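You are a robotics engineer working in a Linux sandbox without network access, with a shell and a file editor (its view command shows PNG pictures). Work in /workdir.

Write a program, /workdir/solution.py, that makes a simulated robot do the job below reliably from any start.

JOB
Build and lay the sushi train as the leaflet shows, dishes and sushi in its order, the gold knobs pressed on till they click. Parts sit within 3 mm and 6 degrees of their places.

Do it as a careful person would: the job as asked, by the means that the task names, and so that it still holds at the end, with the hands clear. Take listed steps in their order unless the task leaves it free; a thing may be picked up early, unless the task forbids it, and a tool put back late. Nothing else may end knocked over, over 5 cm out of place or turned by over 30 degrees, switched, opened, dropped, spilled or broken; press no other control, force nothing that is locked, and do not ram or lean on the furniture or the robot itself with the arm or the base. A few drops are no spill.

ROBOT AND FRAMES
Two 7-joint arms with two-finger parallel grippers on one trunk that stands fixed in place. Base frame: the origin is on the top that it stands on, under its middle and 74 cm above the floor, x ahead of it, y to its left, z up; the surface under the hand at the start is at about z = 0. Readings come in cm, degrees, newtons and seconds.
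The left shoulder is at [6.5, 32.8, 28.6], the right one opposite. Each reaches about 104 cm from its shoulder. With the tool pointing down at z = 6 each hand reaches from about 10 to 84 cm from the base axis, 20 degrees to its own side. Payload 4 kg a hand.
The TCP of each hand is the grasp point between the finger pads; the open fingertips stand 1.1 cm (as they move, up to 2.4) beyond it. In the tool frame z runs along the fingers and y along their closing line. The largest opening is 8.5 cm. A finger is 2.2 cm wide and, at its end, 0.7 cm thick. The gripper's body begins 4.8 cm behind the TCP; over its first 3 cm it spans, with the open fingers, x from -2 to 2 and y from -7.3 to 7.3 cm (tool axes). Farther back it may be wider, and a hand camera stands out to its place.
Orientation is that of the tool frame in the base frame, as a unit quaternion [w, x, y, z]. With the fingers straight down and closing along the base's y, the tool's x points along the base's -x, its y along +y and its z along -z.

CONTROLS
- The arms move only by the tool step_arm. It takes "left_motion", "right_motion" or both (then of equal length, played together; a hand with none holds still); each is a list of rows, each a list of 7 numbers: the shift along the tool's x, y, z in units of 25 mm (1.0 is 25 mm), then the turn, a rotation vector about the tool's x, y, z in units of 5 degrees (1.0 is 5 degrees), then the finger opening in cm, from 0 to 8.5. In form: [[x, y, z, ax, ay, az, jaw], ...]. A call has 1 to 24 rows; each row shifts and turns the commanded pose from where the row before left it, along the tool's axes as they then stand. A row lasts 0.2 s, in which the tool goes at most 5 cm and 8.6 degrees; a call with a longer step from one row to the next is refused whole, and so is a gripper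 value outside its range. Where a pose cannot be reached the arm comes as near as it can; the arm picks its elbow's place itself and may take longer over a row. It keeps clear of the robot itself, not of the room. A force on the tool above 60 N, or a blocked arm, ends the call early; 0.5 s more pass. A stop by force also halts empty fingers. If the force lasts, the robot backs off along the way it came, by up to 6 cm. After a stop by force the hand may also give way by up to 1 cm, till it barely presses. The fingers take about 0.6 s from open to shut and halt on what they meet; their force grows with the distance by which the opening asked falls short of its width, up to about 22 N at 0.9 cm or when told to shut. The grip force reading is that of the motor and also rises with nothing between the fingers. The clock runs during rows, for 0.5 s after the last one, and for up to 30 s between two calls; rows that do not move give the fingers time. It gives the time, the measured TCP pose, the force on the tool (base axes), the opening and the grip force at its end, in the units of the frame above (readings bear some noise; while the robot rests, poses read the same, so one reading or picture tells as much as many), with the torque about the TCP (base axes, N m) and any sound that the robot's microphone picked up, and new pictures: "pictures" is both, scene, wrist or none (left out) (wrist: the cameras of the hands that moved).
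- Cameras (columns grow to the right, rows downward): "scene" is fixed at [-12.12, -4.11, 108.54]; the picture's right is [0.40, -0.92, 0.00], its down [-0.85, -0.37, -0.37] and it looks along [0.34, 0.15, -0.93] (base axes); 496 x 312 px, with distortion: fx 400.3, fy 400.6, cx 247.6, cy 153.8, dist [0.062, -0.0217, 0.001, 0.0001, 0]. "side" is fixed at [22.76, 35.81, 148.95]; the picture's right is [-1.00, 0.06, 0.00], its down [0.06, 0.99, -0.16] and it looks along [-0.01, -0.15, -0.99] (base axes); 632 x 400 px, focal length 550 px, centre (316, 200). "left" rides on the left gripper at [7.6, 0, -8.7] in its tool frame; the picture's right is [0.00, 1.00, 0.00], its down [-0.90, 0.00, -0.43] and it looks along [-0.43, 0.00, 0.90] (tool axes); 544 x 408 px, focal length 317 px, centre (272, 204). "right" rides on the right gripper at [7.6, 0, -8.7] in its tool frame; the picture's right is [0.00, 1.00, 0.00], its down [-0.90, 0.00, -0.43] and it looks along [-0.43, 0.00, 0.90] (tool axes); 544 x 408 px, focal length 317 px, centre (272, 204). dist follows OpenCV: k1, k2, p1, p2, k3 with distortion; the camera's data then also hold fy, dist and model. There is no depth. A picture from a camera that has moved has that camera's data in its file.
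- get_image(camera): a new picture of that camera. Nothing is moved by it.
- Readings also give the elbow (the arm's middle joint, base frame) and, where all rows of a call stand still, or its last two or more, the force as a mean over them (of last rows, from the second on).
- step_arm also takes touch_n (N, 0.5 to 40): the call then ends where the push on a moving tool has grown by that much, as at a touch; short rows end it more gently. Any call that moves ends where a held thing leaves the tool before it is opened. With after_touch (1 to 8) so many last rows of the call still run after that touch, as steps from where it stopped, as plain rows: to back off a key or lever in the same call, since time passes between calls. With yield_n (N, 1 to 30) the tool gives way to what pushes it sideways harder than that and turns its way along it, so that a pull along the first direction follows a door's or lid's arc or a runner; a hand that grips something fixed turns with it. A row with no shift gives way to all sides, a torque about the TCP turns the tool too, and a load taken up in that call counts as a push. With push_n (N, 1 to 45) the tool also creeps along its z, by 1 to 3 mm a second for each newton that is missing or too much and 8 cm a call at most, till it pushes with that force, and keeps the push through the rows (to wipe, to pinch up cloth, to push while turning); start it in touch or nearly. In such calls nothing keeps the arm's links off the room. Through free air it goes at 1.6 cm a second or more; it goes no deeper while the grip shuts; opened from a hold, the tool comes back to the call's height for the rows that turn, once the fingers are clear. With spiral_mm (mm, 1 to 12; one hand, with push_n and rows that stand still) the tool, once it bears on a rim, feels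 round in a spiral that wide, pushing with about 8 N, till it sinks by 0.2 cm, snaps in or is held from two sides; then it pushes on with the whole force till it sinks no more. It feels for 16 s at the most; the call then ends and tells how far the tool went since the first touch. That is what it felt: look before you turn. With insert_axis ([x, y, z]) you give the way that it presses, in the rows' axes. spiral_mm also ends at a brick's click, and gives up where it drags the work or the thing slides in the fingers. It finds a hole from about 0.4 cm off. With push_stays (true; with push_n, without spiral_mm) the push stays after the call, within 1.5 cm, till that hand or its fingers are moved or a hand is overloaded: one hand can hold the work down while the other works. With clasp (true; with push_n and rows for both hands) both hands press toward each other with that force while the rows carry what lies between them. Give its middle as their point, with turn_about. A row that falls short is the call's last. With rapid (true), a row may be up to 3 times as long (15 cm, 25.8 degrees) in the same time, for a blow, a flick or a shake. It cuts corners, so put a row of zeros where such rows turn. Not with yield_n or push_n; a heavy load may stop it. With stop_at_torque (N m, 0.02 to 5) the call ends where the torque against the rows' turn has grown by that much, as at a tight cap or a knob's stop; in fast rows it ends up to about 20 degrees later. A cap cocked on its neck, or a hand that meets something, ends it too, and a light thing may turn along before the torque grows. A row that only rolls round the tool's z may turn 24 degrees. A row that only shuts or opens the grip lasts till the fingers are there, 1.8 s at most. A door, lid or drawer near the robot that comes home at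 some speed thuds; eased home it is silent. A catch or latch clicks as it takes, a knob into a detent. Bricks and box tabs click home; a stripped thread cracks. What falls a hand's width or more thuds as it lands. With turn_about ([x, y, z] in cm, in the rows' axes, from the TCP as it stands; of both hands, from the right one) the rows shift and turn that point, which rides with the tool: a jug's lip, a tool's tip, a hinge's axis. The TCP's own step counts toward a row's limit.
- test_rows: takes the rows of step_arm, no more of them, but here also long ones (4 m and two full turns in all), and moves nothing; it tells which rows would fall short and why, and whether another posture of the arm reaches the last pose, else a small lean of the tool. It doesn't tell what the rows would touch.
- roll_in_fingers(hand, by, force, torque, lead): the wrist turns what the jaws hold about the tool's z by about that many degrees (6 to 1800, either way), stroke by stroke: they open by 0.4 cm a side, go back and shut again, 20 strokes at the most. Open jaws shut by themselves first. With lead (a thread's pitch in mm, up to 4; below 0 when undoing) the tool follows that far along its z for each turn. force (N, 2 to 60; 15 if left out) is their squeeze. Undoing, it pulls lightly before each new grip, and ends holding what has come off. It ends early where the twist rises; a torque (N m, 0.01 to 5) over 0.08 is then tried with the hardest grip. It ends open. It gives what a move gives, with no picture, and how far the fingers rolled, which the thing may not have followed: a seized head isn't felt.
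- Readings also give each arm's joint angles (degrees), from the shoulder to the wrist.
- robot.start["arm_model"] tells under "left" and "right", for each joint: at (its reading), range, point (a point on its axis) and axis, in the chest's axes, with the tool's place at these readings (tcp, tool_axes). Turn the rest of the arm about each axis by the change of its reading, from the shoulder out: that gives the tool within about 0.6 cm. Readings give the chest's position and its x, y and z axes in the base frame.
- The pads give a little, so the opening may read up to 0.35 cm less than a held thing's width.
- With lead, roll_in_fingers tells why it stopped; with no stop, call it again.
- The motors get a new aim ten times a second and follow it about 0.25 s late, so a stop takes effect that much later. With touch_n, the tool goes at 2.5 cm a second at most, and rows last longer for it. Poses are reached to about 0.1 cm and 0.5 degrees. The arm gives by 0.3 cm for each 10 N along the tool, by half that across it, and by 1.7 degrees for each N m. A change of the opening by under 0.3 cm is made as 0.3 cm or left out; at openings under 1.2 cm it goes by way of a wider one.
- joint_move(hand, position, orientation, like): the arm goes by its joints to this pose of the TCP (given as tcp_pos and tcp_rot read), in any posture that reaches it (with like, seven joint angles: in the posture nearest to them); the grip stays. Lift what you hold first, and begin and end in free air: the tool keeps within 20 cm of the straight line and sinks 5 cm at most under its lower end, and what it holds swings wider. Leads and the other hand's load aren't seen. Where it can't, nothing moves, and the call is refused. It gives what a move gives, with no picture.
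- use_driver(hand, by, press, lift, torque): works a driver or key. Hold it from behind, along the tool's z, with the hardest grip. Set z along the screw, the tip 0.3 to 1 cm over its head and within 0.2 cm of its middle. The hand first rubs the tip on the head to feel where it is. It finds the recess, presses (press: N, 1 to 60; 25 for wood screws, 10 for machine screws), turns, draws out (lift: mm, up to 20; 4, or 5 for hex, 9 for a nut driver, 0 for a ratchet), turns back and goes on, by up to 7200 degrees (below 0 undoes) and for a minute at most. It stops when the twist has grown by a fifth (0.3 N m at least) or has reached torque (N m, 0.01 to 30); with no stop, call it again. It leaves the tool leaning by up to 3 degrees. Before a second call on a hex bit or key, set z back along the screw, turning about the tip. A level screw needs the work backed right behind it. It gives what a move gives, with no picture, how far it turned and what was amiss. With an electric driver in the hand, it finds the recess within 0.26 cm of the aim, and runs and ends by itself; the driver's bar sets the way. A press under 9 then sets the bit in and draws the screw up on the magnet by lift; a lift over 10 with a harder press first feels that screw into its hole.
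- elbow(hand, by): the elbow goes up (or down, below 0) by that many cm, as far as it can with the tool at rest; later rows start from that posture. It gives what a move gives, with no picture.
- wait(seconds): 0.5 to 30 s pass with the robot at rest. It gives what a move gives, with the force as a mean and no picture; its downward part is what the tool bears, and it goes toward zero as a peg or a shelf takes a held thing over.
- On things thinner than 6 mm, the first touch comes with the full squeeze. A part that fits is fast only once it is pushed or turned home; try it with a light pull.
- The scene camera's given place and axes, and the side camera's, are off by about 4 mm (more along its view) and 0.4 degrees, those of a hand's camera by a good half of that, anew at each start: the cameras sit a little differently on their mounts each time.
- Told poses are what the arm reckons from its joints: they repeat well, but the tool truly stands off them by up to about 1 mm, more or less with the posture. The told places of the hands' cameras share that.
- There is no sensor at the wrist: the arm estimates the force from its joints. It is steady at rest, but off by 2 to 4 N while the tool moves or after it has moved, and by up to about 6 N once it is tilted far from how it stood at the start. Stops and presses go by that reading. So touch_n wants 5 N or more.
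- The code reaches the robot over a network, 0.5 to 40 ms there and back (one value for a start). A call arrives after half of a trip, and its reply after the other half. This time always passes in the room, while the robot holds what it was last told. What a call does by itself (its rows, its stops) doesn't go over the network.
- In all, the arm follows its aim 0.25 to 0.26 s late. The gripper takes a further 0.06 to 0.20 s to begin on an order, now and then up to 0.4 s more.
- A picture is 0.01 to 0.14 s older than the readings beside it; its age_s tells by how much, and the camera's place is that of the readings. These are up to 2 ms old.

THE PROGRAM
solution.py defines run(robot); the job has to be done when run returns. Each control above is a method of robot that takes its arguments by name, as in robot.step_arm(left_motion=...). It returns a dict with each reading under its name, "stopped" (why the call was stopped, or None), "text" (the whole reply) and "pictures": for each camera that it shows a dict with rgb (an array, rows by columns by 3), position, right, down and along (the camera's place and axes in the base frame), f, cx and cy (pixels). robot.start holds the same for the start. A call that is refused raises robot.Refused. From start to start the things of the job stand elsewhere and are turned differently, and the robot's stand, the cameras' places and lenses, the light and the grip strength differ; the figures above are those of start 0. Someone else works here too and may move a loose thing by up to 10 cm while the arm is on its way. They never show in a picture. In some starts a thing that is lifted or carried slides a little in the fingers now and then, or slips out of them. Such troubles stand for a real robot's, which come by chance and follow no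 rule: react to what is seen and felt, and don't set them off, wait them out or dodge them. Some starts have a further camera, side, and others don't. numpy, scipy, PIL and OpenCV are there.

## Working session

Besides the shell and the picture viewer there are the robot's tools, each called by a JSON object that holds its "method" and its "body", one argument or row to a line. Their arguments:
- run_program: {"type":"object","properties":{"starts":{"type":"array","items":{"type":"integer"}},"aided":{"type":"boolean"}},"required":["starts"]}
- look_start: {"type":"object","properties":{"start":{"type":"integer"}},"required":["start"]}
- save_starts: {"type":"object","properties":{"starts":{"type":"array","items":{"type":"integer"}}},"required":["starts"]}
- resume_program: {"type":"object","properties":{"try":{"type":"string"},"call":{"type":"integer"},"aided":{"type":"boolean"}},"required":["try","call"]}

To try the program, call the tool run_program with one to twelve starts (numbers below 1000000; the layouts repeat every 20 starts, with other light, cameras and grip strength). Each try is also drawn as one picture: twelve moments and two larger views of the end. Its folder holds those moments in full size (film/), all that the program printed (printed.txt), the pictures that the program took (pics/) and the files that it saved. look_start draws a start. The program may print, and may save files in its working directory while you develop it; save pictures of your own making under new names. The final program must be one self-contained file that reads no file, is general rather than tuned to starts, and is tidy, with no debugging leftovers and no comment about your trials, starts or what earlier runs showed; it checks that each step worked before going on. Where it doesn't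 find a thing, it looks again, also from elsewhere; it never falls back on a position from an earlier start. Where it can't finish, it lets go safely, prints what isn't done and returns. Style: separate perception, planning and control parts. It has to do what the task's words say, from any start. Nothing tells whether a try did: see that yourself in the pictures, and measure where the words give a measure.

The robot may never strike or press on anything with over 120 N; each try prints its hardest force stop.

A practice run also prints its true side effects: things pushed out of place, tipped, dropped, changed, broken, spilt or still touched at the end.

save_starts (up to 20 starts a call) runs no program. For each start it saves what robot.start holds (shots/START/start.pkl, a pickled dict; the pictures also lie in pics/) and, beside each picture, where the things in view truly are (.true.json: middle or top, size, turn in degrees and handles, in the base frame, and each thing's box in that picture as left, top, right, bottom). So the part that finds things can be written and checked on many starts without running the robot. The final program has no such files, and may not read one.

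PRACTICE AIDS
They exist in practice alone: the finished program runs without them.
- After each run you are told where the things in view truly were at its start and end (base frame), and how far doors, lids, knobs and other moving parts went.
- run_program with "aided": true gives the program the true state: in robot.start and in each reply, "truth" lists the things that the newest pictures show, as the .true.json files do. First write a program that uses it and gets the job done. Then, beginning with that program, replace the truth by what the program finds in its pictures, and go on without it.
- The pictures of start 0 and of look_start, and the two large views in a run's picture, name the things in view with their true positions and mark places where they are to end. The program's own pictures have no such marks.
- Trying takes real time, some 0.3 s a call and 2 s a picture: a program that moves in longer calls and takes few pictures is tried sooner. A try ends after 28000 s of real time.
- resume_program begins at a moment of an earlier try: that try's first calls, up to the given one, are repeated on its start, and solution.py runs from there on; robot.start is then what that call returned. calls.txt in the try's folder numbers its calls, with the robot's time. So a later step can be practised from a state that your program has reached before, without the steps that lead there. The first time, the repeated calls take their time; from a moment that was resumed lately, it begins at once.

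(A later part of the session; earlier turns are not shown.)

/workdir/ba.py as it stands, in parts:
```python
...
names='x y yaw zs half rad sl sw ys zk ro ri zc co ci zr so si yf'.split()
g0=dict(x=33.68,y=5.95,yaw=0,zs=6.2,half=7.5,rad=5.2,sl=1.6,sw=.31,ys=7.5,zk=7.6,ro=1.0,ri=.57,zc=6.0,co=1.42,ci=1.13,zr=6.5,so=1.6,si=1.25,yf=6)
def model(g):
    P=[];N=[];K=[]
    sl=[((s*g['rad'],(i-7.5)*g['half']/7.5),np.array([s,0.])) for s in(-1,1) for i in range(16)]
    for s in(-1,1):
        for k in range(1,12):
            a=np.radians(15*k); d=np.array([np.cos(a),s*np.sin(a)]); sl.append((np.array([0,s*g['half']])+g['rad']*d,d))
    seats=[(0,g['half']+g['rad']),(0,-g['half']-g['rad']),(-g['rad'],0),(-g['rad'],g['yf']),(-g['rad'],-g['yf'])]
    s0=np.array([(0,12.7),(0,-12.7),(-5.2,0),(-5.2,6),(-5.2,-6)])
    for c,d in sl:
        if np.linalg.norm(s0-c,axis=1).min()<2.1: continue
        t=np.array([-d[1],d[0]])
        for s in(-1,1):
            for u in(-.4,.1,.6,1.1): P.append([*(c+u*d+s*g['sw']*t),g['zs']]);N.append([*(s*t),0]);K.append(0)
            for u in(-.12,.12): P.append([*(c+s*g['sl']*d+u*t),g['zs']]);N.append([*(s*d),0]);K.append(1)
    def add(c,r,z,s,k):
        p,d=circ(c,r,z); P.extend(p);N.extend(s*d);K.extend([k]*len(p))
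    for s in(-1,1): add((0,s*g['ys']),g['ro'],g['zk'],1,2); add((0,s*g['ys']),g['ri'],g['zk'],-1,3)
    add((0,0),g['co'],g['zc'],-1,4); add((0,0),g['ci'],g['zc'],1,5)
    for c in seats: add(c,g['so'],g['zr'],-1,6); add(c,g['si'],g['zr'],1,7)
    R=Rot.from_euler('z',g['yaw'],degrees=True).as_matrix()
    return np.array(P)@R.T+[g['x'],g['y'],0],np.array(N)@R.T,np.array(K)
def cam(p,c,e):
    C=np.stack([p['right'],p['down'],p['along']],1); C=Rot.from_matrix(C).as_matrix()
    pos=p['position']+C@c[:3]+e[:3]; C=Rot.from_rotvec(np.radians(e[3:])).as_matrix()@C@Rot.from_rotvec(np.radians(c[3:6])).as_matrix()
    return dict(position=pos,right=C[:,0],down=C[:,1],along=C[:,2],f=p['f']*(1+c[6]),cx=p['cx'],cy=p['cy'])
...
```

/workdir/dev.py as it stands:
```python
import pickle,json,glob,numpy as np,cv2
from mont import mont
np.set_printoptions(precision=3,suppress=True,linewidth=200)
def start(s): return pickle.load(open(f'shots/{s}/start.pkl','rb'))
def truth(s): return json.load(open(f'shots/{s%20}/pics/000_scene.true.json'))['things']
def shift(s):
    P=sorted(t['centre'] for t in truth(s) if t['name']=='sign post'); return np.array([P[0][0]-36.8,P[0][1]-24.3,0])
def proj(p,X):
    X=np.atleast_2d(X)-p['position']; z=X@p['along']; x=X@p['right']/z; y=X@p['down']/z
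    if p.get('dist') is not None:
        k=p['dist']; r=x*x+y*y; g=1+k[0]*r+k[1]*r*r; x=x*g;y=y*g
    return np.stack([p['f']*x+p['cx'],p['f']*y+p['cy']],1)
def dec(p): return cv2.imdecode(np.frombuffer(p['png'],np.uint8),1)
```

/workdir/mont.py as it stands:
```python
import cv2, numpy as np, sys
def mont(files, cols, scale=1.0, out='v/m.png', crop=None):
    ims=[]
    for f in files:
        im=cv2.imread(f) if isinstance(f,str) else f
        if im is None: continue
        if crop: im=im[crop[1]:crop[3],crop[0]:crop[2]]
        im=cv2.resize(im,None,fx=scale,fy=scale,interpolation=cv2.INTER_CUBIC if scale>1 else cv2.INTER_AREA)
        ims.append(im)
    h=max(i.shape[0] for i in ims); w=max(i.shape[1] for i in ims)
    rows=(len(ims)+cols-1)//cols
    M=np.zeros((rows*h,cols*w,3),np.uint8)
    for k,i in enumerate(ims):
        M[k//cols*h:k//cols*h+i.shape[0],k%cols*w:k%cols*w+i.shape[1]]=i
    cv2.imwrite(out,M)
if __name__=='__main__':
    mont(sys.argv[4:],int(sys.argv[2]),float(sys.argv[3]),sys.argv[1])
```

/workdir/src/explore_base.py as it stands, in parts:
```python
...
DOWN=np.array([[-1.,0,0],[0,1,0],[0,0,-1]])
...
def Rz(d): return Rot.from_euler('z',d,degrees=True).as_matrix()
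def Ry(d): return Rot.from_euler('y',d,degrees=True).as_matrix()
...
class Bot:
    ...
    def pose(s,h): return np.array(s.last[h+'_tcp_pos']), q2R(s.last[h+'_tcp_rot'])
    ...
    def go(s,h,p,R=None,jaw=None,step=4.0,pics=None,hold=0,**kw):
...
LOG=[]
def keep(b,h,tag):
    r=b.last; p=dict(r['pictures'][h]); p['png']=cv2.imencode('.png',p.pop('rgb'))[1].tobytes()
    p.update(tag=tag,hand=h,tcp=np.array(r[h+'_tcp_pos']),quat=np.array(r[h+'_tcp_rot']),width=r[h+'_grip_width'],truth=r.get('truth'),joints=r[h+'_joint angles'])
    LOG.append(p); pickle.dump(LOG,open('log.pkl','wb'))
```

View /workdir/v/m.png

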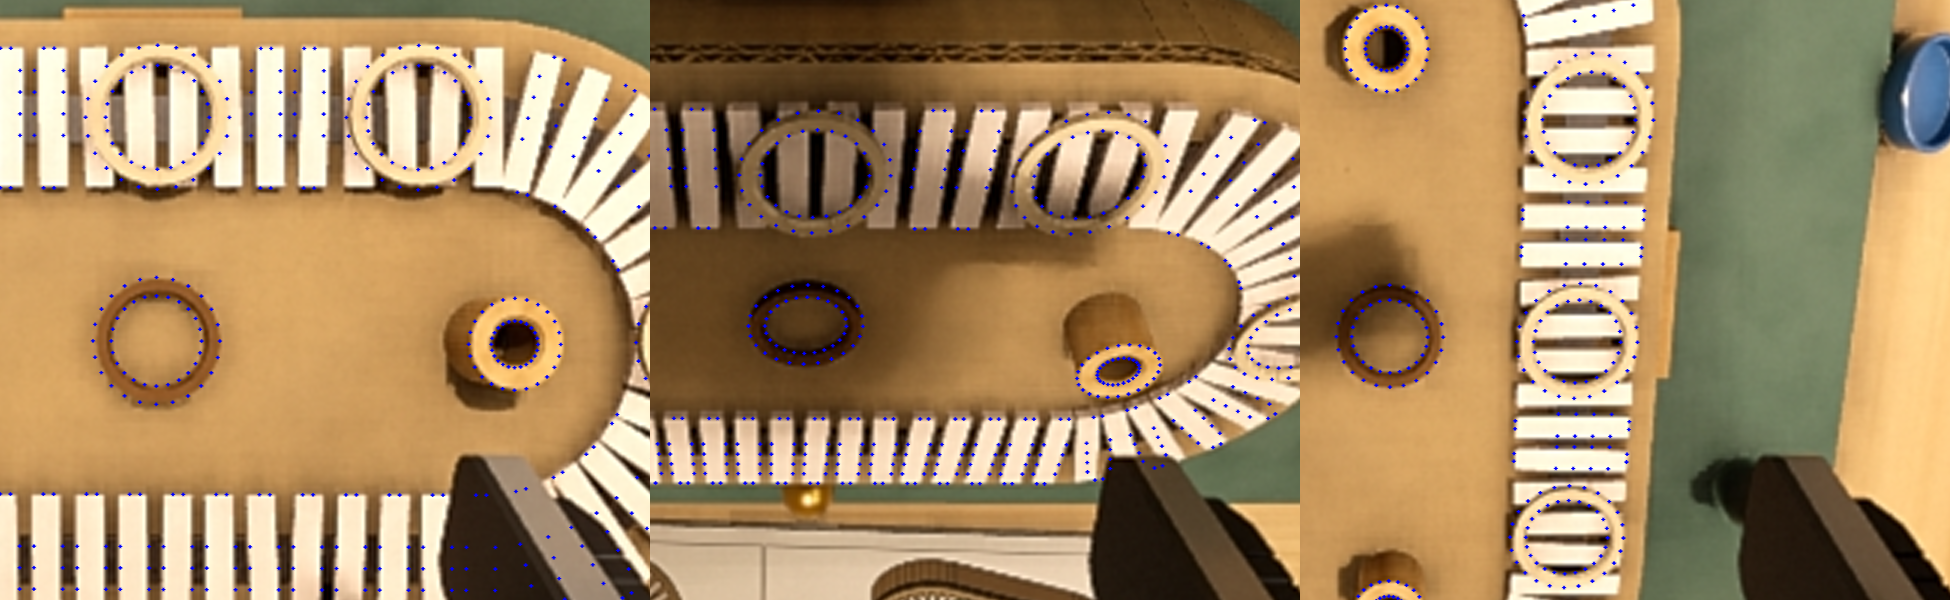

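```bash
cd /workdir; python3 - <<'E'
from ba import *
L=pickle.load(open('runs/003_start0/log.pkl','rb'))
c=np.array([0.059,0.082,-0.141,-0.068,-0.099,0.247,0]); R=Rot.from_euler('z',-.8,degrees=True).as_matrix()
for i in (0,7):
  pc=cam(L[i],c,np.zeros(6)); im=dec(L[i]).astype(float)[...,2]
  for s in(1,-1):
    for r in (4.4,6.2):
        a=np.radians(np.arange(-8,188,.1)); P=np.stack([r*np.cos(a),s*(7.5+r*np.sin(a)),0*a],1)@R.T+[33.754,5.99,6.15]
        q=proj(pc,P); f=map_coordinates(im,[q[:,1]-.5,q[:,0]-.5],order=1)>170
        e=np.flatnonzero(np.diff(f.astype(int))); 
        if f[0]: e=e[1:]
        e=e[:len(e)//2*2].reshape(-1,2)
        print(i,s,r,np.degrees(a[e].mean(1)).round(1))
E
```

```text
0 1 4.4 [ -0.9  10.6  21.7  32.8  44.4  55.7  66.9  75.8  80.3  89.6  99.2 104.8 112.3 123.5 135.1 146.2 156.8 168.5 180. ]
0 1 6.2 [ -0.1  10.9  55.8  67.3  77.3  89.7 103.  112.4 123.4 134.2 145.6 157.2 167.6 179.4]
0 -1 4.4 [  1.5  12.5  23.9  34.4  45.4  56.8  67.5  75.   80.4  90.2  98.3 102.7 112.3 123.7 134.8 145.6 157.1 168.1 180.8]
0 -1 6.2 [  1.1  12.6  23.2  34.8  56.6  67.6  76.9  81.3  89.9 102.4 112.3 123.2 134.5 146.2 157.1 168.6 180.4]
7 1 4.4 [ -0.3  11.1  22.4  33.6  45.2  56.4  67.5  81.7  90.4  99.2 112.4 123.7 135.2 146.  156.4 167.9 177.8]
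7 1 6.2 [  0.1  11.4  22.8  34.1  45.2  56.5  67.9  76.8  90.  102.7 112.7 123.5 134.3 145.4 157.  167.3 178.5]
7 -1 4.4 [  1.3  12.3  23.9  34.7  45.9  57.3  68.4  81.   90.9 105.6 113.3 124.7 135.8 146.2 157.8 168.6 178.8 185.6]
7 -1 6.2 [  1.1  12.6  23.3  35.   46.1  57.1  68.3  77.2  90.5 103.3 113.1 124.  135.1 146.9 157.6 169.  180.6]
```

```bash
cd /workdir; sed -i 's/range(1,12)/range(1,16)/; s/np.radians(15\*k)/np.radians(11.25*k)/; s/x=33.68,y=5.95,yaw=0,zs=6.2/x=33.75,y=5.99,yaw=-.8,zs=6.15/; s/ys=7.5,zk=7.6/ys=7.75,zk=7.45/' ba.py; python3 ba.py; python3 - <<'E'
from dev import *
from scipy.spatial.transform import Rotation as Rot
# reduce arm model to zero configuration
for s in (0,1,5):
  d=start(s)
  for h in('left','right'):
    m=d['arm_model'][h]; P=np.array(m['point']);A=np.array(m['axis']);t=np.array(m['tcp']);T=np.array(m['tool_axes']).T
    for i in range(7):
        R=Rot.from_rotvec(A[i]/np.linalg.norm(A[i])*np.radians(-m['at'][i])).as_matrix()
        P[i+1:]=(P[i+1:]-P[i])@R.T+P[i];A[i+1:]=A[i+1:]@R.T;t=R@(t-P[i])+P[i];T=R@T
    if s==0: print(h,np.c_[P,A].round(2),t,T.round(2))
    else: print(t)
E
```

```text
{'x': 33.8, 'y': 6.019, 'yaw': -1.082, 'zs': 6.156, 'half': 7.548, 'rad': 5.172, 'sl': 1.618, 'sw': 0.338, 'ys': 7.775, 'zk': 7.412, 'ro': 1.008, 'ri': 0.508, 'zc': 5.876, 'co': 1.486, 'ci': 1.063, 'zr': 6.23, 'so': 1.67, 'si': 1.177, 'yf': 6.02}
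cam [ 0.074  0.076 -0.168 -0.143 -0.156  0.344 -0.   ]
[[-0.005  0.05   0.039  0.074 -0.014 -0.135]
 [ 0.017  0.088  0.044 -0.074  0.02  -0.145]
 [ 0.033 -0.037 -0.003  0.223  0.038  0.084]
 [ 0.037 -0.037  0.043  0.182 -0.085  0.01 ]
 [-0.075  0.01  -0.033  0.125 -0.089  0.153]
 [-0.007 -0.035 -0.03   0.12  -0.01   0.197]
 [ 0.007 -0.048 -0.033  0.234 -0.091 -0.043]
 [-0.035  0.011 -0.034  0.016 -0.251 -0.058]
 [ 0.081 -0.009 -0.052  0.102 -0.322 -0.07 ]
 [-0.009  0.047  0.023 -0.148 -0.363 -0.052]
 [-0.074  0.005 -0.031  0.05  -0.386 -0.033]
 [-0.005 -0.036  0.001  0.185  0.022  0.065]
 [ 0.033 -0.009  0.066  0.282  0.07   0.017]]
0.37500607733651065
left [[  6.    33.   -12.83   0.     0.    -1.  ]
 [  6.    33.54   0.     0.     1.     0.  ]
 [  6.    34.17  21.04   0.    -0.     1.  ]
 [  6.    33.54  42.08  -0.     1.    -0.  ]
 [  6.01  32.9   62.93  -0.     0.     1.  ]
 [  6.    32.88  73.52  -0.     1.    -0.  ]
 [  6.    32.86  90.27  -0.     0.     1.  ]] [  6.01   32.857 104.474] [[-1.  0. -0.]
 [-0. -1.  0.]
 [-0.  0.  1.]]
right [[  6.   -33.   -12.83   0.     0.     1.  ]
 [  6.   -33.53  -0.    -0.     1.     0.  ]
 [  5.99 -34.17  21.05   0.    -0.    -1.  ]
 [  5.99 -33.54  42.08  -0.     1.    -0.  ]
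 [  5.99 -32.9   62.92   0.     0.    -1.  ]
 [  5.99 -32.88  73.51  -0.     1.     0.  ]
 [  5.98 -32.86  90.26   0.     0.    -1.  ]] [  5.99  -32.859 104.464] [[-1.  0. -0.]
 [-0. -1. -0.]
 [-0. -0.  1.]]
[  6.013  32.879 104.466]
[  6.018 -32.866 104.467]
[  6.001  32.868 104.474]
[  6.017 -32.87  104.457]
```

```bash
cd /workdir
cat > src/kin.py <<'E'
SHOULDER={'left':np.array([6,33,28.59]),'right':np.array([6,-33,28.59])}
L1,L2,L3=42.08,31.43,30.95
LIM=np.array([[-175,175],[-126,126],[-175,175],[2,145],[-175,175],[-117,117],[-175,175]])
def zyz(M,sg):
    b=sg*np.arccos(np.clip(M[2,2],-1,1)); a=np.arctan2(sg*M[1,2],sg*M[0,2]); c=np.arctan2(sg*M[2,1],-sg*M[2,0]); return np.degrees([a,b,c])
def ik(h,p,R,sw):
    s=1 if h=='right' else -1; S=SHOULDER[h]; W=np.array(p)-L3*R[:,2]; d=np.linalg.norm(W-S); c=(d*d-L1*L1-L2*L2)/(2*L1*L2)
    if abs(c)>1: return None
    q4=np.degrees(np.arccos(c)); n=(W-S)/d; up=np.array([0,0,1.])-n[2]*n; up/=np.linalg.norm(up); a=(d*d+L1*L1-L2*L2)/(2*d)
    E=S+a*n+np.sqrt(L1*L1-a*a)*(np.cos(np.radians(sw))*up+np.sin(np.radians(sw))*np.cross(n,up))
    z=(E-S)/L1; y=np.cross(z,W-E); y/=np.linalg.norm(y); R3=np.stack([np.cross(y,z),y,z],1)
    A=min((zyz(R3,g) for g in(1,-1)),key=lambda v:abs(v[2])); B=zyz((R3@Ry(q4)).T@R@Rz(180),1)
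    return np.array([s*A[0],A[1],-s*A[2],q4,-s*B[0],B[1],-s*B[2]])
def R2q(R):
    q=Rot.from_matrix(R).as_quat(); return [float(q[3]),*map(float,q[:3])]
def jmove(b,h,p,R):
    best=None
    for sw in (0.1,10,-10,20,-20,30,-30):
        q=ik(h,p,R,sw)
        if q is not None and (q>LIM[:,0]+2).all() and (q<LIM[:,1]-[5,5,5,2,5,5,8]).all() and q[6]>-167: best=q;break
    if best is None: print('noik',h,p); return False
    t=b.last['clock']
    try: b.last=b.r.joint_move(hand=h,position=[float(x) for x in p],orientation=R2q(R),like=[float(x) for x in best])
    except b.r.Refused as e: print('REFUSED',h,np.round(p,1),best.round(),e); return False
    print('jm',h,np.round(p,2),b.last[h+'_tcp_pos'],best.round(),np.round(b.last[h+'_joint angles']),round(b.last['clock']-t,1),b.last['stopped'])
    return True
E
cat src/explore_base.py src/kin.py > solution.py; cat >> solution.py <<'E'
import time
def run(robot):
    b=Bot(robot); P=sorted(t['centre'] for t in robot.start['truth'] if t['name']=='sign post'); o=np.array([P[0][0]-36.8,P[0][1]-24.3,0])
    def look(h,t,d,yaw,pitch,tag):
        R=Rz(yaw)@Ry(pitch)@DOWN; p=np.array(t)+o-d*(R@[-.43,0,.903])-R@[7.6,0,-8.7]
        if jmove(b,h,p,R):
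            r=robot.get_image(camera=h); 
            if not LOG: print(r['text'],r.keys())
            b.last=dict(b.last,pictures=r['pictures'],truth=r.get('truth')); keep(b,h,tag)
    t0=time.time()
    look('left',[38,33,1],32,180,25,'survey')
    look('right',[33,-5,6],27,0,25,'survey')
    look('right',[43,-12,1],32,0,25,'survey')
    look('right',[42,-36,1],32,180,25,'survey')
    look('right',[24,-36,1],32,180,0,'survey')
    look('left',[22,28,1],32,180,0,'survey')
    look('left',[24,0,1],32,180,10,'survey')
    look('left',[44,10,1],32,180,25,'survey')
    look('left',[44,28,2],24,180,25,'survey')
    look('left',[44,28,2],26,90,0,'survey')
    for h,y in(('left',47),('right',-54)):
        jmove(b,h,np.array([42,y,16])+o,Rz(180)@DOWN)
        for w in (8.5,4.5,2.0):
            b.go(h,b.pose(h)[0],jaw=w,hold=4,pics='wrist'); keep(b,h,'finger')
    if abs(o[1]-10)<1:
      for w in (0,1.3,3.6,5.5,8.5):
        b.go('right',np.array([42,-54,3.5])+o,jaw=w,hold=3)
        b.go('right',np.array([42,-54,0])+o,step=0.2,touch_n=6)
        r=robot.wait(seconds=0.5); print('touch',w,r['right_tcp_pos'],r['right_contact_force'],r['right_grip_width']); b.last=r
      b.go('right',np.array([42,-54,16])+o)
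    print(time.time()-t0)
E
```

```text
(no output)
```

{"method": "run_program", "body": {
  "starts": [0,3,13],
  "aided": true
}}

```text
start 0: the program ran to its end; ended at 85 s after 44 calls; force stops 0; side effects: none; picture: runs/004_start0/film.png
truly, at the start (base frame, cm): mini soy flask middle [22.0, 12.5, 3.5], turned 50.0 degrees; sign post middle [36.8, 40.5, 7.1], turned -90.0 degrees; red post sleeve middle [40.2, 43.0, 3.2], turned 179.0 degrees; sign post middle [36.8, 34.3, 7.1], turned -90.0 degrees; red post sleeve middle [33.7, 44.8, 3.2], turned 67.0 degrees; slip-on sushi sign middle [46.1, 43.0, 4.0], turned -104.0 degrees; red footed dish middle [31.9, -26.0, 2.4], turned 104.0 degrees; egg nigiri middle [38.8, -21.7, 2.5], turned -145.0 degrees; blue footed dish middle [17.5, -0.4, 1.1], turned -70.0 degrees; carrot nigiri middle [46.7, -7.0, 2.5], turned 169.0 degrees; white footed dish middle [37.8, -14.7, 2.4], turned -131.0 degrees; seaweed roll middle [48.4, -28.8, 2.5], turned -65.0 degrees; green footed dish middle [24.3, -14.0, 2.4], turned -7.0 degrees; beetroot nigiri middle [43.9, -16.0, 2.5], turned -13.0 degrees; black footed dish middle [18.1, -18.9, 1.7], turned -149.0 degrees; cucumber nigiri middle [43.5, -28.9, 2.5], turned 76.0 degrees
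truly, at the end (base frame, cm): mini soy flask middle [22.0, 12.5, 3.5], turned 50.0 degrees; sign post middle [36.8, 40.5, 7.1], turned -90.0 degrees; red post sleeve middle [40.2, 43.0, 3.2], turned 179.0 degrees; sign post middle [36.8, 34.3, 7.1], turned -90.0 degrees; red post sleeve middle [33.7, 44.8, 3.2], turned 67.0 degrees; slip-on sushi sign middle [46.1, 43.0, 4.0], turned -104.0 degrees; red footed dish middle [31.9, -26.0, 2.4], turned 104.0 degrees; egg nigiri middle [38.8, -21.7, 2.5], turned -145.0 degrees; blue footed dish middle [17.5, -0.4, 1.1], turned -70.0 degrees; carrot nigiri middle [46.7, -7.0, 2.5], turned 169.0 degrees; white footed dish middle [37.8, -14.7, 2.4], turned -131.0 degrees; seaweed roll middle [48.4, -28.8, 2.5], turned -65.0 degrees; green footed dish middle [24.3, -14.0, 2.4], turned -7.0 degrees; beetroot nigiri middle [43.9, -16.0, 2.5], turned -13.0 degrees; black footed dish middle [18.1, -18.9, 1.7], turned -149.0 degrees; cucumber nigiri middle [43.5, -28.9, 2.5], turned 76.0 degrees
, 0.002, 0.002] [-0.8, -0.4, -0.7] 8.53 54.0
right [ 41.97 -43.98  15.98] -> [41.97, -43.98, 15.98] [0.0, 1.0, 0.002, 0.002] [-0.8, -0.4, -0.6] 4.52 55.9
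right [ 41.97 -43.98  15.98] -> [41.97, -43.98, 15.97] [0.0, 1.0, 0.002, 0.002] [-0.8, -0.4, -0.7] 2.0 57.9
right [ 42.  -44.    3.5] -> [41.97, -44.05, 3.51] [0.0, 1.0, 0.002, 0.002] [-0.4, -2.2, 0.6] 0.0 59.9
STOP stopped in row 9 (right hand): the force on the tool changed by as much as was asked; the commanded pose now lies on the row's line, as far along as the tool got
right [ 42. -44.   0.] -> [42.06, -44.06, 2.41] [0.0, 1.0, 0.002, 0.002] [0.1, -0.2, 2.0] 0.0 62.1
touch 0 [42.03, -44.05, 2.41] [-0.3, -0.1, 1.6] 0.0
right [ 42.  -44.    3.5] -> [41.97, -44.03, 3.45] [0.0, 1.0, 0.002, 0.002] [0.6, -0.9, -0.5] 1.27 64.5
STOP stopped in row 8 (right hand): the force on the tool changed by as much as was asked; the commanded pose now lies on the row's line, as far along as the tool got
right [ 42. -44.   0.] -> [42.05, -44.03, 2.42] [0.0, 1.0, 0.002, 0.001] [0.3, -0.6, 1.0] 1.27 66.7
touch 1.3 [42.02, -44.03, 2.42] [0.2, -0.7, 0.6] 1.27
right [ 42.  -44.    3.5] -> [41.93, -43.96, 3.49] [0.0, 1.0, 0.002, 0.002] [-0.3, -0.1, -0.7] 3.59 69.1
STOP stopped in row 8 (right hand): the force on the tool changed by as much as was asked; the commanded pose now lies on the row's line, as far along as the tool got
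right [ 42. -44.   0.] -> [41.97, -43.96, 2.3] [0.0, 1.0, 0.002, 0.001] [0.0, -1.1, 2.1] 3.59 71.3
touch 3.6 [41.97, -43.97, 2.3] [-0.2, -1.1, 2.0] 3.59
right [ 42.  -44.    3.5] -> [41.93, -43.94, 3.54] [0.0, 1.0, 0.002, 0.002] [-0.4, 0.7, -1.1] 5.49 73.7
STOP stopped in row 10 (right hand): the force on the tool changed by as much as was asked; the commanded pose now lies on the row's line, as far along as the tool got
right [ 42. -44.   0.] -> [41.94, -44.0, 2.0] [0.0, 1.0, 0.002, 0.001] [-0.2, -0.1, 2.3] 5.49 76.2
touch 5.5 [41.96, -44.01, 2.01] [-0.1, -0.2, 2.0] 5.49
right [ 42.  -44.    3.5] -> [42.01, -43.97, 3.5] [0.0, 1.0, 0.002, 0.002] [-0.3, -0.5, -0.4] 8.53 78.5
STOP stopped in row 16 (right hand): the force on the tool changed by as much as was asked; the commanded pose now lies on the row's line, as far along as the tool got
right [ 42. -44.   0.] -> [42.07, -43.98, 1.1] [0.0, 1.0, 0.002, 0.001] [1.4, 0.3, 2.4] 8.53 82.2
touch 8.5 [42.07, -43.98, 1.1] [1.6, 0.4, 2.0] 8.53
right [ 42. -44.  16.] -> [41.88, -43.99, 15.99] [0.0, 1.0, 0.002, 0.003] [0.4, -0.1, 0.7] 8.53 84.6
93.26311326026917

start 3: the program ran to its end; ended at 54 s after 28 calls; force stops 0; side effects: none; picture: runs/004_start3/film.png
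truly, at the start (base frame, cm): mini soy flask middle [16.3, 22.4, 1.0], turned 91.0 degrees; sign post middle [36.8, 30.5, 7.1], turned -90.0 degrees; red post sleeve middle [31.1, 36.1, 1.5], turned 169.0 degrees; sign post middle [36.8, 24.3, 7.1], turned -90.0 degrees; red post sleeve middle [36.2, 38.7, 0.9], turned 171.0 degrees; slip-on sushi sign middle [48.3, 24.3, 4.0], turned -153.0 degrees; red footed dish middle [45.7, -39.5, 2.4], turned -102.0 degrees; egg nigiri middle [44.3, -32.1, 2.5], turned -15.0 degrees; blue footed dish middle [20.9, -36.9, 2.4], turned 156.0 degrees; carrot nigiri middle [49.8, -11.0, 0.6], turned 91.0 degrees; white footed dish middle [32.8, -24.5, 2.4], turned -90.0 degrees; seaweed roll middle [50.7, -31.7, 0.9], turned -92.0 degrees; green footed dish middle [22.1, -19.4, 2.4], turned 179.0 degrees; beetroot nigiri middle [44.3, -18.1, 2.5], turned -68.0 degrees; black footed dish middle [19.3, -42.8, 2.4], turned 100.0 degrees; cucumber nigiri middle [42.7, -29.0, 2.5], turned 8.0 degrees
truly, at the end (base frame, cm): mini soy flask middle [16.3, 22.4, 1.0], turned 91.0 degrees; sign post middle [36.8, 30.5, 7.1], turned -90.0 degrees; red post sleeve middle [31.1, 36.1, 1.5], turned 169.0 degrees; sign post middle [36.8, 24.3, 7.1], turned -90.0 degrees; red post sleeve middle [36.2, 38.7, 0.9], turned 171.0 degrees; slip-on sushi sign middle [48.3, 24.3, 4.0], turned -153.0 degrees; red footed dish middle [45.7, -39.5, 2.4], turned -102.0 degrees; egg nigiri middle [44.3, -32.1, 2.5], turned -15.0 degrees; blue footed dish middle [20.9, -36.9, 2.4], turned 156.0 degrees; carrot nigiri middle [49.8, -11.0, 0.6], turned 91.0 degrees; white footed dish middle [32.8, -24.5, 2.4], turned -90.0 degrees; seaweed roll middle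 [50.7, -31.7, 0.9], turned -92.0 degrees; green footed dish middle [22.1, -19.4, 2.4], turned 179.0 degrees; beetroot nigiri middle [44.3, -18.1, 2.5], turned -68.0 degrees; black footed dish middle [19.3, -42.8, 2.4], turned 100.0 degrees; cucumber nigiri middle [42.7, -29.0, 2.5], turned 8.0 degrees
ft [35.05 33.   21.91] [35.1, 32.99, 21.9] [ -0. -11.  -0. 141.  -0.  26.   0.] [ -2. -11.  -2. 140.  -1.  26.   2.] 8.6 None
taken dict_keys(['stopped', 'text', 'taken', 'truth', 'pictures'])
jm right [35.99 -5.   21.91] [35.02, -13.24, 36.18] [ 33.  33.  -0.  83. -13.  85. 150.] [ 17.   8. -17.  88.  -1.  87. 147.] 1.3 stopped (right hand): the arm was blocked; the commanded pose is now the measured one
jm right [ 45.95 -12.    21.91] [35.17, -13.01, 36.33] [ 22.  41.  -0.  69.  -9.  94. 160.] [ 17.   8. -17.  88.  -1.  87. 147.] 1.0 stopped (right hand): the arm was blocked (forearm on something outside); the commanded pose is now the measured one
jm right [ 39.05 -36.    21.91] [39.0, -36.03, 21.95] [ -8.  -5.   1. 136.  -8.  25.  15.] [ -5.  -5.   3. 136.  -8.  25.  15.] 7.3 None
jm right [ 30.16 -36.    21.2 ] [30.17, -35.96, 21.19] [ -4.  -1.   3. 128.   0.  54.   7.] [ -5.  -2.   2. 128.   0.  54.   7.] 2.2 None
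jm left [28.16 28.   21.2 ] [28.17, 28.0, 21.16] [ 12.  -4.  -1. 130.  -0.  54. -13.] [  6.  -4.  -6. 129.  -0.  54. -12.] 2.2 None
jm left [26.56 -0.   21.96] [26.52, -0.03, 21.95] [ 66.  14.   0. 109.  11.  53. -72.] [ 64.  14.  -2. 109.  12.  54. -72.] 3.7 None
jm left [41.05 10.   21.91] [41.1, 10.06, 21.91] [ 47.  10.   0. 119.  31.  37. -69.] [ 47.  10.   1. 119.  30.  36. -68.] 1.7 None
jm left [40.98 28.   14.91] [40.98, 28.03, 14.9] [ 13.   9.   1. 141.  43.   8. -54.] [ 14.   9.   1. 141.  41.   8. -52.] 2.3 None
jm left [44.   24.42 16.78] [43.99, 24.4, 16.76] [ 13.  21.   0. 109.  -0.  50.  77.] [ 11.  21.  -2. 109.   0.  50.  77.] 7.3 None
jm left [42. 47. 16.] [41.96, 47.01, 15.96] [-21.  21.   0. 111.  -0.  48.  21.] [-22.  21.   0. 111.  -0.  48.  22.] 3.5 None
left [41.96 47.01 15.96] -> [41.98, 46.99, 15.97] [0.0, 1.0, -0.001, 0.001] [0.3, -0.9, -1.5] 8.51 42.6
left [41.98 46.99 15.97] -> [41.98, 46.99, 15.96] [0.0, 1.0, -0.001, 0.001] [0.4, -1.1, -1.6] 4.52 44.6
left [41.98 46.99 15.96] -> [41.98, 46.99, 15.96] [0.0, 1.0, -0.001, 0.001] [0.3, -1.0, -1.5] 2.03 46.3
jm right [ 42. -54.  16.] [42.02, -54.09, 15.98] [-30.  24.  -0. 105.   0.  51.  30.] [-30.  24.   0. 105.  -0.  50.  31.] 1.9 None
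right [ 42.02 -54.09  15.98] -> [41.97, -53.99, 15.98] [0.0, 1.0, 0.001, 0.001] [-0.3, 1.0, 1.0] 8.51 49.7
right [ 41.97 -53.99  15.98] -> [41.97, -53.99, 15.98] [0.0, 1.0, 0.001, 0.0] [-0.3, 0.9, 1.0] 4.52 52.0
right [ 41.97 -53.99  15.98] -> [41.97, -53.99, 15.98] [0.0, 1.0, 0.001, 0.0] [-0.3, 0.9, 1.0] 2.0 53.8
65.45820784568787

start 13: the program ran to its end; ended at 55 s after 28 calls; force stops 0; side effects: none; picture: runs/004_start13/film.png
truly, at the start (base frame, cm): mini soy flask middle [14.1, 17.2, 0.9], turned -132.0 degrees; sign post middle [36.8, 30.5, 7.1], turned -90.0 degrees; red post sleeve middle [44.2, 36.2, 1.5], turned 144.0 degrees; sign post middle [36.8, 24.3, 7.1], turned -90.0 degrees; red post sleeve middle [38.1, 37.1, 0.9], turned -1.0 degrees; slip-on sushi sign middle [50.2, 23.6, 1.8], turned 28.0 degrees; red footed dish middle [42.9, -30.1, 2.4], turned 160.0 degrees; egg nigiri middle [31.6, -30.2, 2.5], turned -95.0 degrees; blue footed dish middle [22.4, 3.7, 2.4], turned 99.0 degrees; carrot nigiri middle [47.8, -20.2, 2.5], turned -93.0 degrees; white footed dish middle [29.4, -23.7, 2.4], turned 47.0 degrees; seaweed roll middle [37.3, -31.4, 2.5], turned 30.0 degrees; green footed dish middle [19.5, -26.9, 2.4], turned 107.0 degrees; beetroot nigiri middle [45.2, -14.7, 2.5], turned 24.0 degrees; black footed dish middle [16.7, -5.6, 0.7], turned 104.0 degrees; cucumber nigiri middle [45.8, -42.5, 2.5], turned -10.0 degrees
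truly, at the end (base frame, cm): mini soy flask middle [14.1, 17.2, 0.9], turned -132.0 degrees; sign post middle [36.8, 30.5, 7.1], turned -90.0 degrees; red post sleeve middle [44.2, 36.2, 1.5], turned 144.0 degrees; sign post middle [36.8, 24.3, 7.1], turned -90.0 degrees; red post sleeve middle [38.1, 37.1, 0.9], turned -1.0 degrees; slip-on sushi sign middle [50.2, 23.6, 1.8], turned 28.0 degrees; red footed dish middle [42.9, -30.1, 2.4], turned 160.0 degrees; egg nigiri middle [31.6, -30.2, 2.5], turned -95.0 degrees; blue footed dish middle [22.4, 3.7, 2.4], turned 99.0 degrees; carrot nigiri middle [47.8, -20.2, 2.5], turned -93.0 degrees; white footed dish middle [29.4, -23.7, 2.4], turned 47.0 degrees; seaweed roll middle [37.3, -31.4, 2.5], turned 30.0 degrees; green footed dish middle [19.5, -26.9, 2.4], turned 107.0 degrees; beetroot nigiri middle [45.2, -14.7, 2.5], turned 24.0 degrees; black footed dish middle [16.7, -5.6, 0.7], turned 104.0 degrees; cucumber nigiri middle [45.8, -42.5, 2.5], turned -10.0 degrees
jm left [35.05 33.   21.91] [35.04, 33.0, 21.87] [ -0. -11.  -0. 141.  -0.  26.   0.] [ -1. -11.  -0. 140.  -1.  26.   2.] 8.7 None
taken dict_keys(['stopped', 'text', 'taken', 'truth', 'pictures'])
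jm right [35.99 -5.   21.91] [36.01, -5.04, 21.82] [ 33.  33.  -0.  83. -13.  85. 150.] [ 31.  34.  -4.  82. -12.  85. 149.] 1.5 None
jm right [ 45.95 -12.    21.91] [45.98, -12.05, 21.84] [ 22.  41.  -0.  69.  -9.  94. 160.] [ 20.  41.  -2.  69.  -8.  94. 159.] 1.4 None
jm right [ 39.05 -36.    21.91] [39.05, -36.0, 21.98] [ -8.  -5.   1. 136.  -8.  25.  15.] [ -2.  -5.   7. 136.  -6.  25.  14.] 7.9 None
jm right [ 30.16 -36.    21.2 ] [30.19, -35.98, 21.19] [ -4.  -1.   3. 128.   0.  54.   7.] [ -2.  -2.   6. 128.   0.  54.   7.] 2.2 None
jm left [28.16 28.   21.2 ] [28.15, 28.04, 21.17] [ 12.  -4.  -1. 130.  -0.  54. -13.] [  9.  -4.  -3. 129.  -0.  54. -12.] 2.2 None
jm left [26.56 -0.   21.96] [26.59, -0.02, 21.96] [ 66.  14.   0. 109.  11.  53. -72.] [ 63.  14.  -2. 109.  12.  54. -72.] 3.7 None
jm left [41.05 10.   21.91] [41.08, 9.96, 21.97] [ 47.  10.   0. 119.  31.  37. -69.] [ 46.  10.   0. 119.  30.  37. -68.] 1.7 None
jm left [40.98 28.   14.91] [40.97, 28.02, 14.91] [ 13.   9.   1. 141.  43.   8. -54.] [ 15.   9.   3. 141.  42.   8. -53.] 2.2 None
jm left [44.   24.42 16.78] [44.01, 24.44, 16.73] [ 13.  21.   0. 109.  -0.  50.  77.] [ 10.  21.  -3. 109.   2.  50.  76.] 7.3 None
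jm left [42. 47. 16.] [41.99, 46.95, 15.99] [-21.  21.   0. 111.  -0.  48.  21.] [-21.  21.   1. 111.  -1.  48.  22.] 3.5 None
left [41.99 46.95 15.99] -> [42.0, 46.98, 16.01] [0.002, 1.0, 0.0, 0.001] [0.2, -0.5, -0.5] 8.51 43.8
left [42.   46.98 16.01] -> [42.0, 46.98, 16.01] [0.002, 1.0, 0.0, 0.001] [0.1, -0.4, -0.5] 4.51 45.7
left [42.   46.98 16.01] -> [42.0, 46.98, 16.01] [0.002, 1.0, 0.0, 0.001] [0.2, -0.5, -0.5] 2.05 47.6
jm right [ 42. -54.  16.] [42.02, -54.01, 15.98] [-30.  24.  -0. 105.   0.  51.  30.] [-30.  24.   1. 105.  -0.  51.  30.] 2.1 None
right [ 42.02 -54.01  15.98] -> [42.01, -54.01, 16.03] [0.002, 1.0, 0.0, -0.001] [-2.4, -1.2, -1.3] 8.51 51.2
right [ 42.01 -54.01  16.03] -> [42.01, -54.02, 16.03] [0.002, 1.0, -0.001, -0.001] [-2.2, -1.3, -1.2] 4.51 53.1
right [ 42.01 -54.02  16.03] -> [42.01, -54.01, 16.03] [0.002, 1.0, 0.0, -0.001] [-2.5, -1.1, -1.1] 2.05 55.0
61.78001070022583
```

```bash
cd /workdir; ls runs; grep -E "^(jm|touch|REF|noik|STOP|[0-9])" runs/*_start0/printed.txt | grep -v -E "002_|003_" | cut -d: -f2- | cut -c1-200
```

```text
002_start0
003_start0
004_start0
004_start13
004_start3
jm left [35.05 43.   21.91] [35.05, 42.98, 21.88] [-33.  -7.  -1. 137. -26.  31.  53.] [-27.  -7.   4. 138. -25.  30.  51.] 6.9 None
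jm right [35.99  5.   21.91] [35.94, 4.99, 21.88] [ 41.  41.  -0.  68. -16.  90. 141.] [ 40.  41.  -3.  68. -15.  90. 140.] 2.0 None
jm right [45.95 -2.   21.91] [45.99, -2.0, 21.91] [ 30.  47.  -0.  56. -12.  98. 150.] [ 29.  47.  -3.  56. -11.  98. 149.] 1.5 None
jm right [ 39.05 -26.    21.91] [39.05, -26.0, 21.91] [ 21.  -3.   1. 135.  19.  26. -34.] [ 22.  -4.   2. 134.  19.  27. -34.] 9.9 None
jm right [ 30.16 -26.    21.2 ] [30.21, -25.99, 21.23] [ 29.  -0.  13. 126.   0.  54. -16.] [ 21.  -0.   5. 126.   0.  54. -16.] 2.2 None
jm left [28.16 38.   21.2 ] [28.15, 37.97, 21.15] [-14.  -4.  -1. 130.  -0.  54.  13.] [-17.  -4.  -4. 130.  -0.  54.  14.] 2.7 None
jm left [26.56 10.   21.96] [26.55, 10.03, 21.95] [ 58.   3.   2. 123.  11.  50. -63.] [ 47.   3.  -9. 122.  11.  50. -64.] 4.6 None
jm left [41.05 20.   21.91] [41.04, 20.03, 21.9] [ 32.   3.   2. 129.  26.  29. -51.] [ 33.   2.   3. 128.  25.  30. -50.] 2.0 None
jm left [40.98 38.   14.91] [40.99, 38.01, 14.94] [-12.   9.   1. 141. -44.   8.  56.] [-17.   9.  -4. 140. -40.   8.  52.] 6.1 None
jm left [44.   34.42 16.78] [43.99, 34.42, 16.8] [ -2.  20.   0. 111.  -0.  49.  92.] [ -3.  20.  -1. 111.   0.  50.  92.] 2.9 None
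jm left [42. 57. 16.] [42.01, 56.99, 15.99] [-34.  26.   0. 102.  -0.  52.  34.] [-34.  26.   0. 102.  -0.  52.  34.] 3.7 None
jm right [ 42. -44.  16.] [41.96, -44.04, 16.01] [-17.  20.  -0. 112.   0.  48.  17.] [-17.  20.   0. 112.  -0.  48.  18.] 2.4 None
STOP stopped in row 9 (right hand): the force on the tool changed by as much as was asked; the commanded pose now lies on the row's line, as far along as the tool got
touch 0 [42.03, -44.05, 2.41] [-0.3, -0.1, 1.6] 0.0
STOP stopped in row 8 (right hand): the force on the tool changed by as much as was asked; the commanded pose now lies on the row's line, as far along as the tool got
touch 1.3 [42.02, -44.03, 2.42] [0.2, -0.7, 0.6] 1.27
STOP stopped in row 8 (right hand): the force on the tool changed by as much as was asked; the commanded pose now lies on the row's line, as far along as the tool got
touch 3.6 [41.97, -43.97, 2.3] [-0.2, -1.1, 2.0] 3.59
STOP stopped in row 10 (right hand): the force on the tool changed by as much as was asked; the commanded pose now lies on the row's line, as far along as the tool got
touch 5.5 [41.96, -44.01, 2.01] [-0.1, -0.2, 2.0] 5.49
STOP stopped in row 16 (right hand): the force on the tool changed by as much as was asked; the commanded pose now lies on the row's line, as far along as the tool got
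touch 8.5 [42.07, -43.98, 1.1] [1.6, 0.4, 2.0] 8.53
93.26311326026917
```

```bash
cd /workdir
cat >> dev.py <<'E'
def ortho(p,z,c,sz,k,im=None):
    xs=c[0]+sz[0]/2-(np.arange(int(sz[0]*k))+.5)/k; ys=c[1]+sz[1]/2-(np.arange(int(sz[1]*k))+.5)/k
    X=np.stack([*np.meshgrid(xs,ys,indexing='ij'),np.full((len(xs),len(ys)),z)],-1)
    q=proj(p,X.reshape(-1,3)).reshape(len(xs),len(ys),2).astype(np.float32)-.5
    return cv2.remap(dec(p)[:,:,::-1] if im is None else im,q[...,0],q[...,1],cv2.INTER_CUBIC)
E
python3 - <<'E'
from dev import *
L=pickle.load(open('runs/004_start13/log.pkl','rb'))
def grid(im,c,sz,k):
    im=np.ascontiguousarray(im)
    for x in range(0,70,5):
        r=int((c[0]+sz[0]/2-x)*k); cv2.line(im,(0,r),(12,r),(0,0,255),1); cv2.putText(im,str(x),(14,r+4),0,.45,(0,0,255),1)
    for y in range(-60,60,5):
        r=int((c[1]+sz[1]/2-y)*k); cv2.line(im,(r,0),(r,12),(0,0,255),1); cv2.putText(im,str(y),(r-8,25),0,.45,(0,0,255),1)
    return im
o=[grid(ortho(L[i],1.7,c,(44,40),16),c,(44,40),16) for i,c in((0,(35,24)),(1,(35,-5)),(4,(35,-34)))]
mont(o,3,1,'v/m.png')
mont([dec(p)[200:,:,::-1] for p in L[-6:]],3,1.2,'v/m2.png')
E
```

```text
(no output)
```

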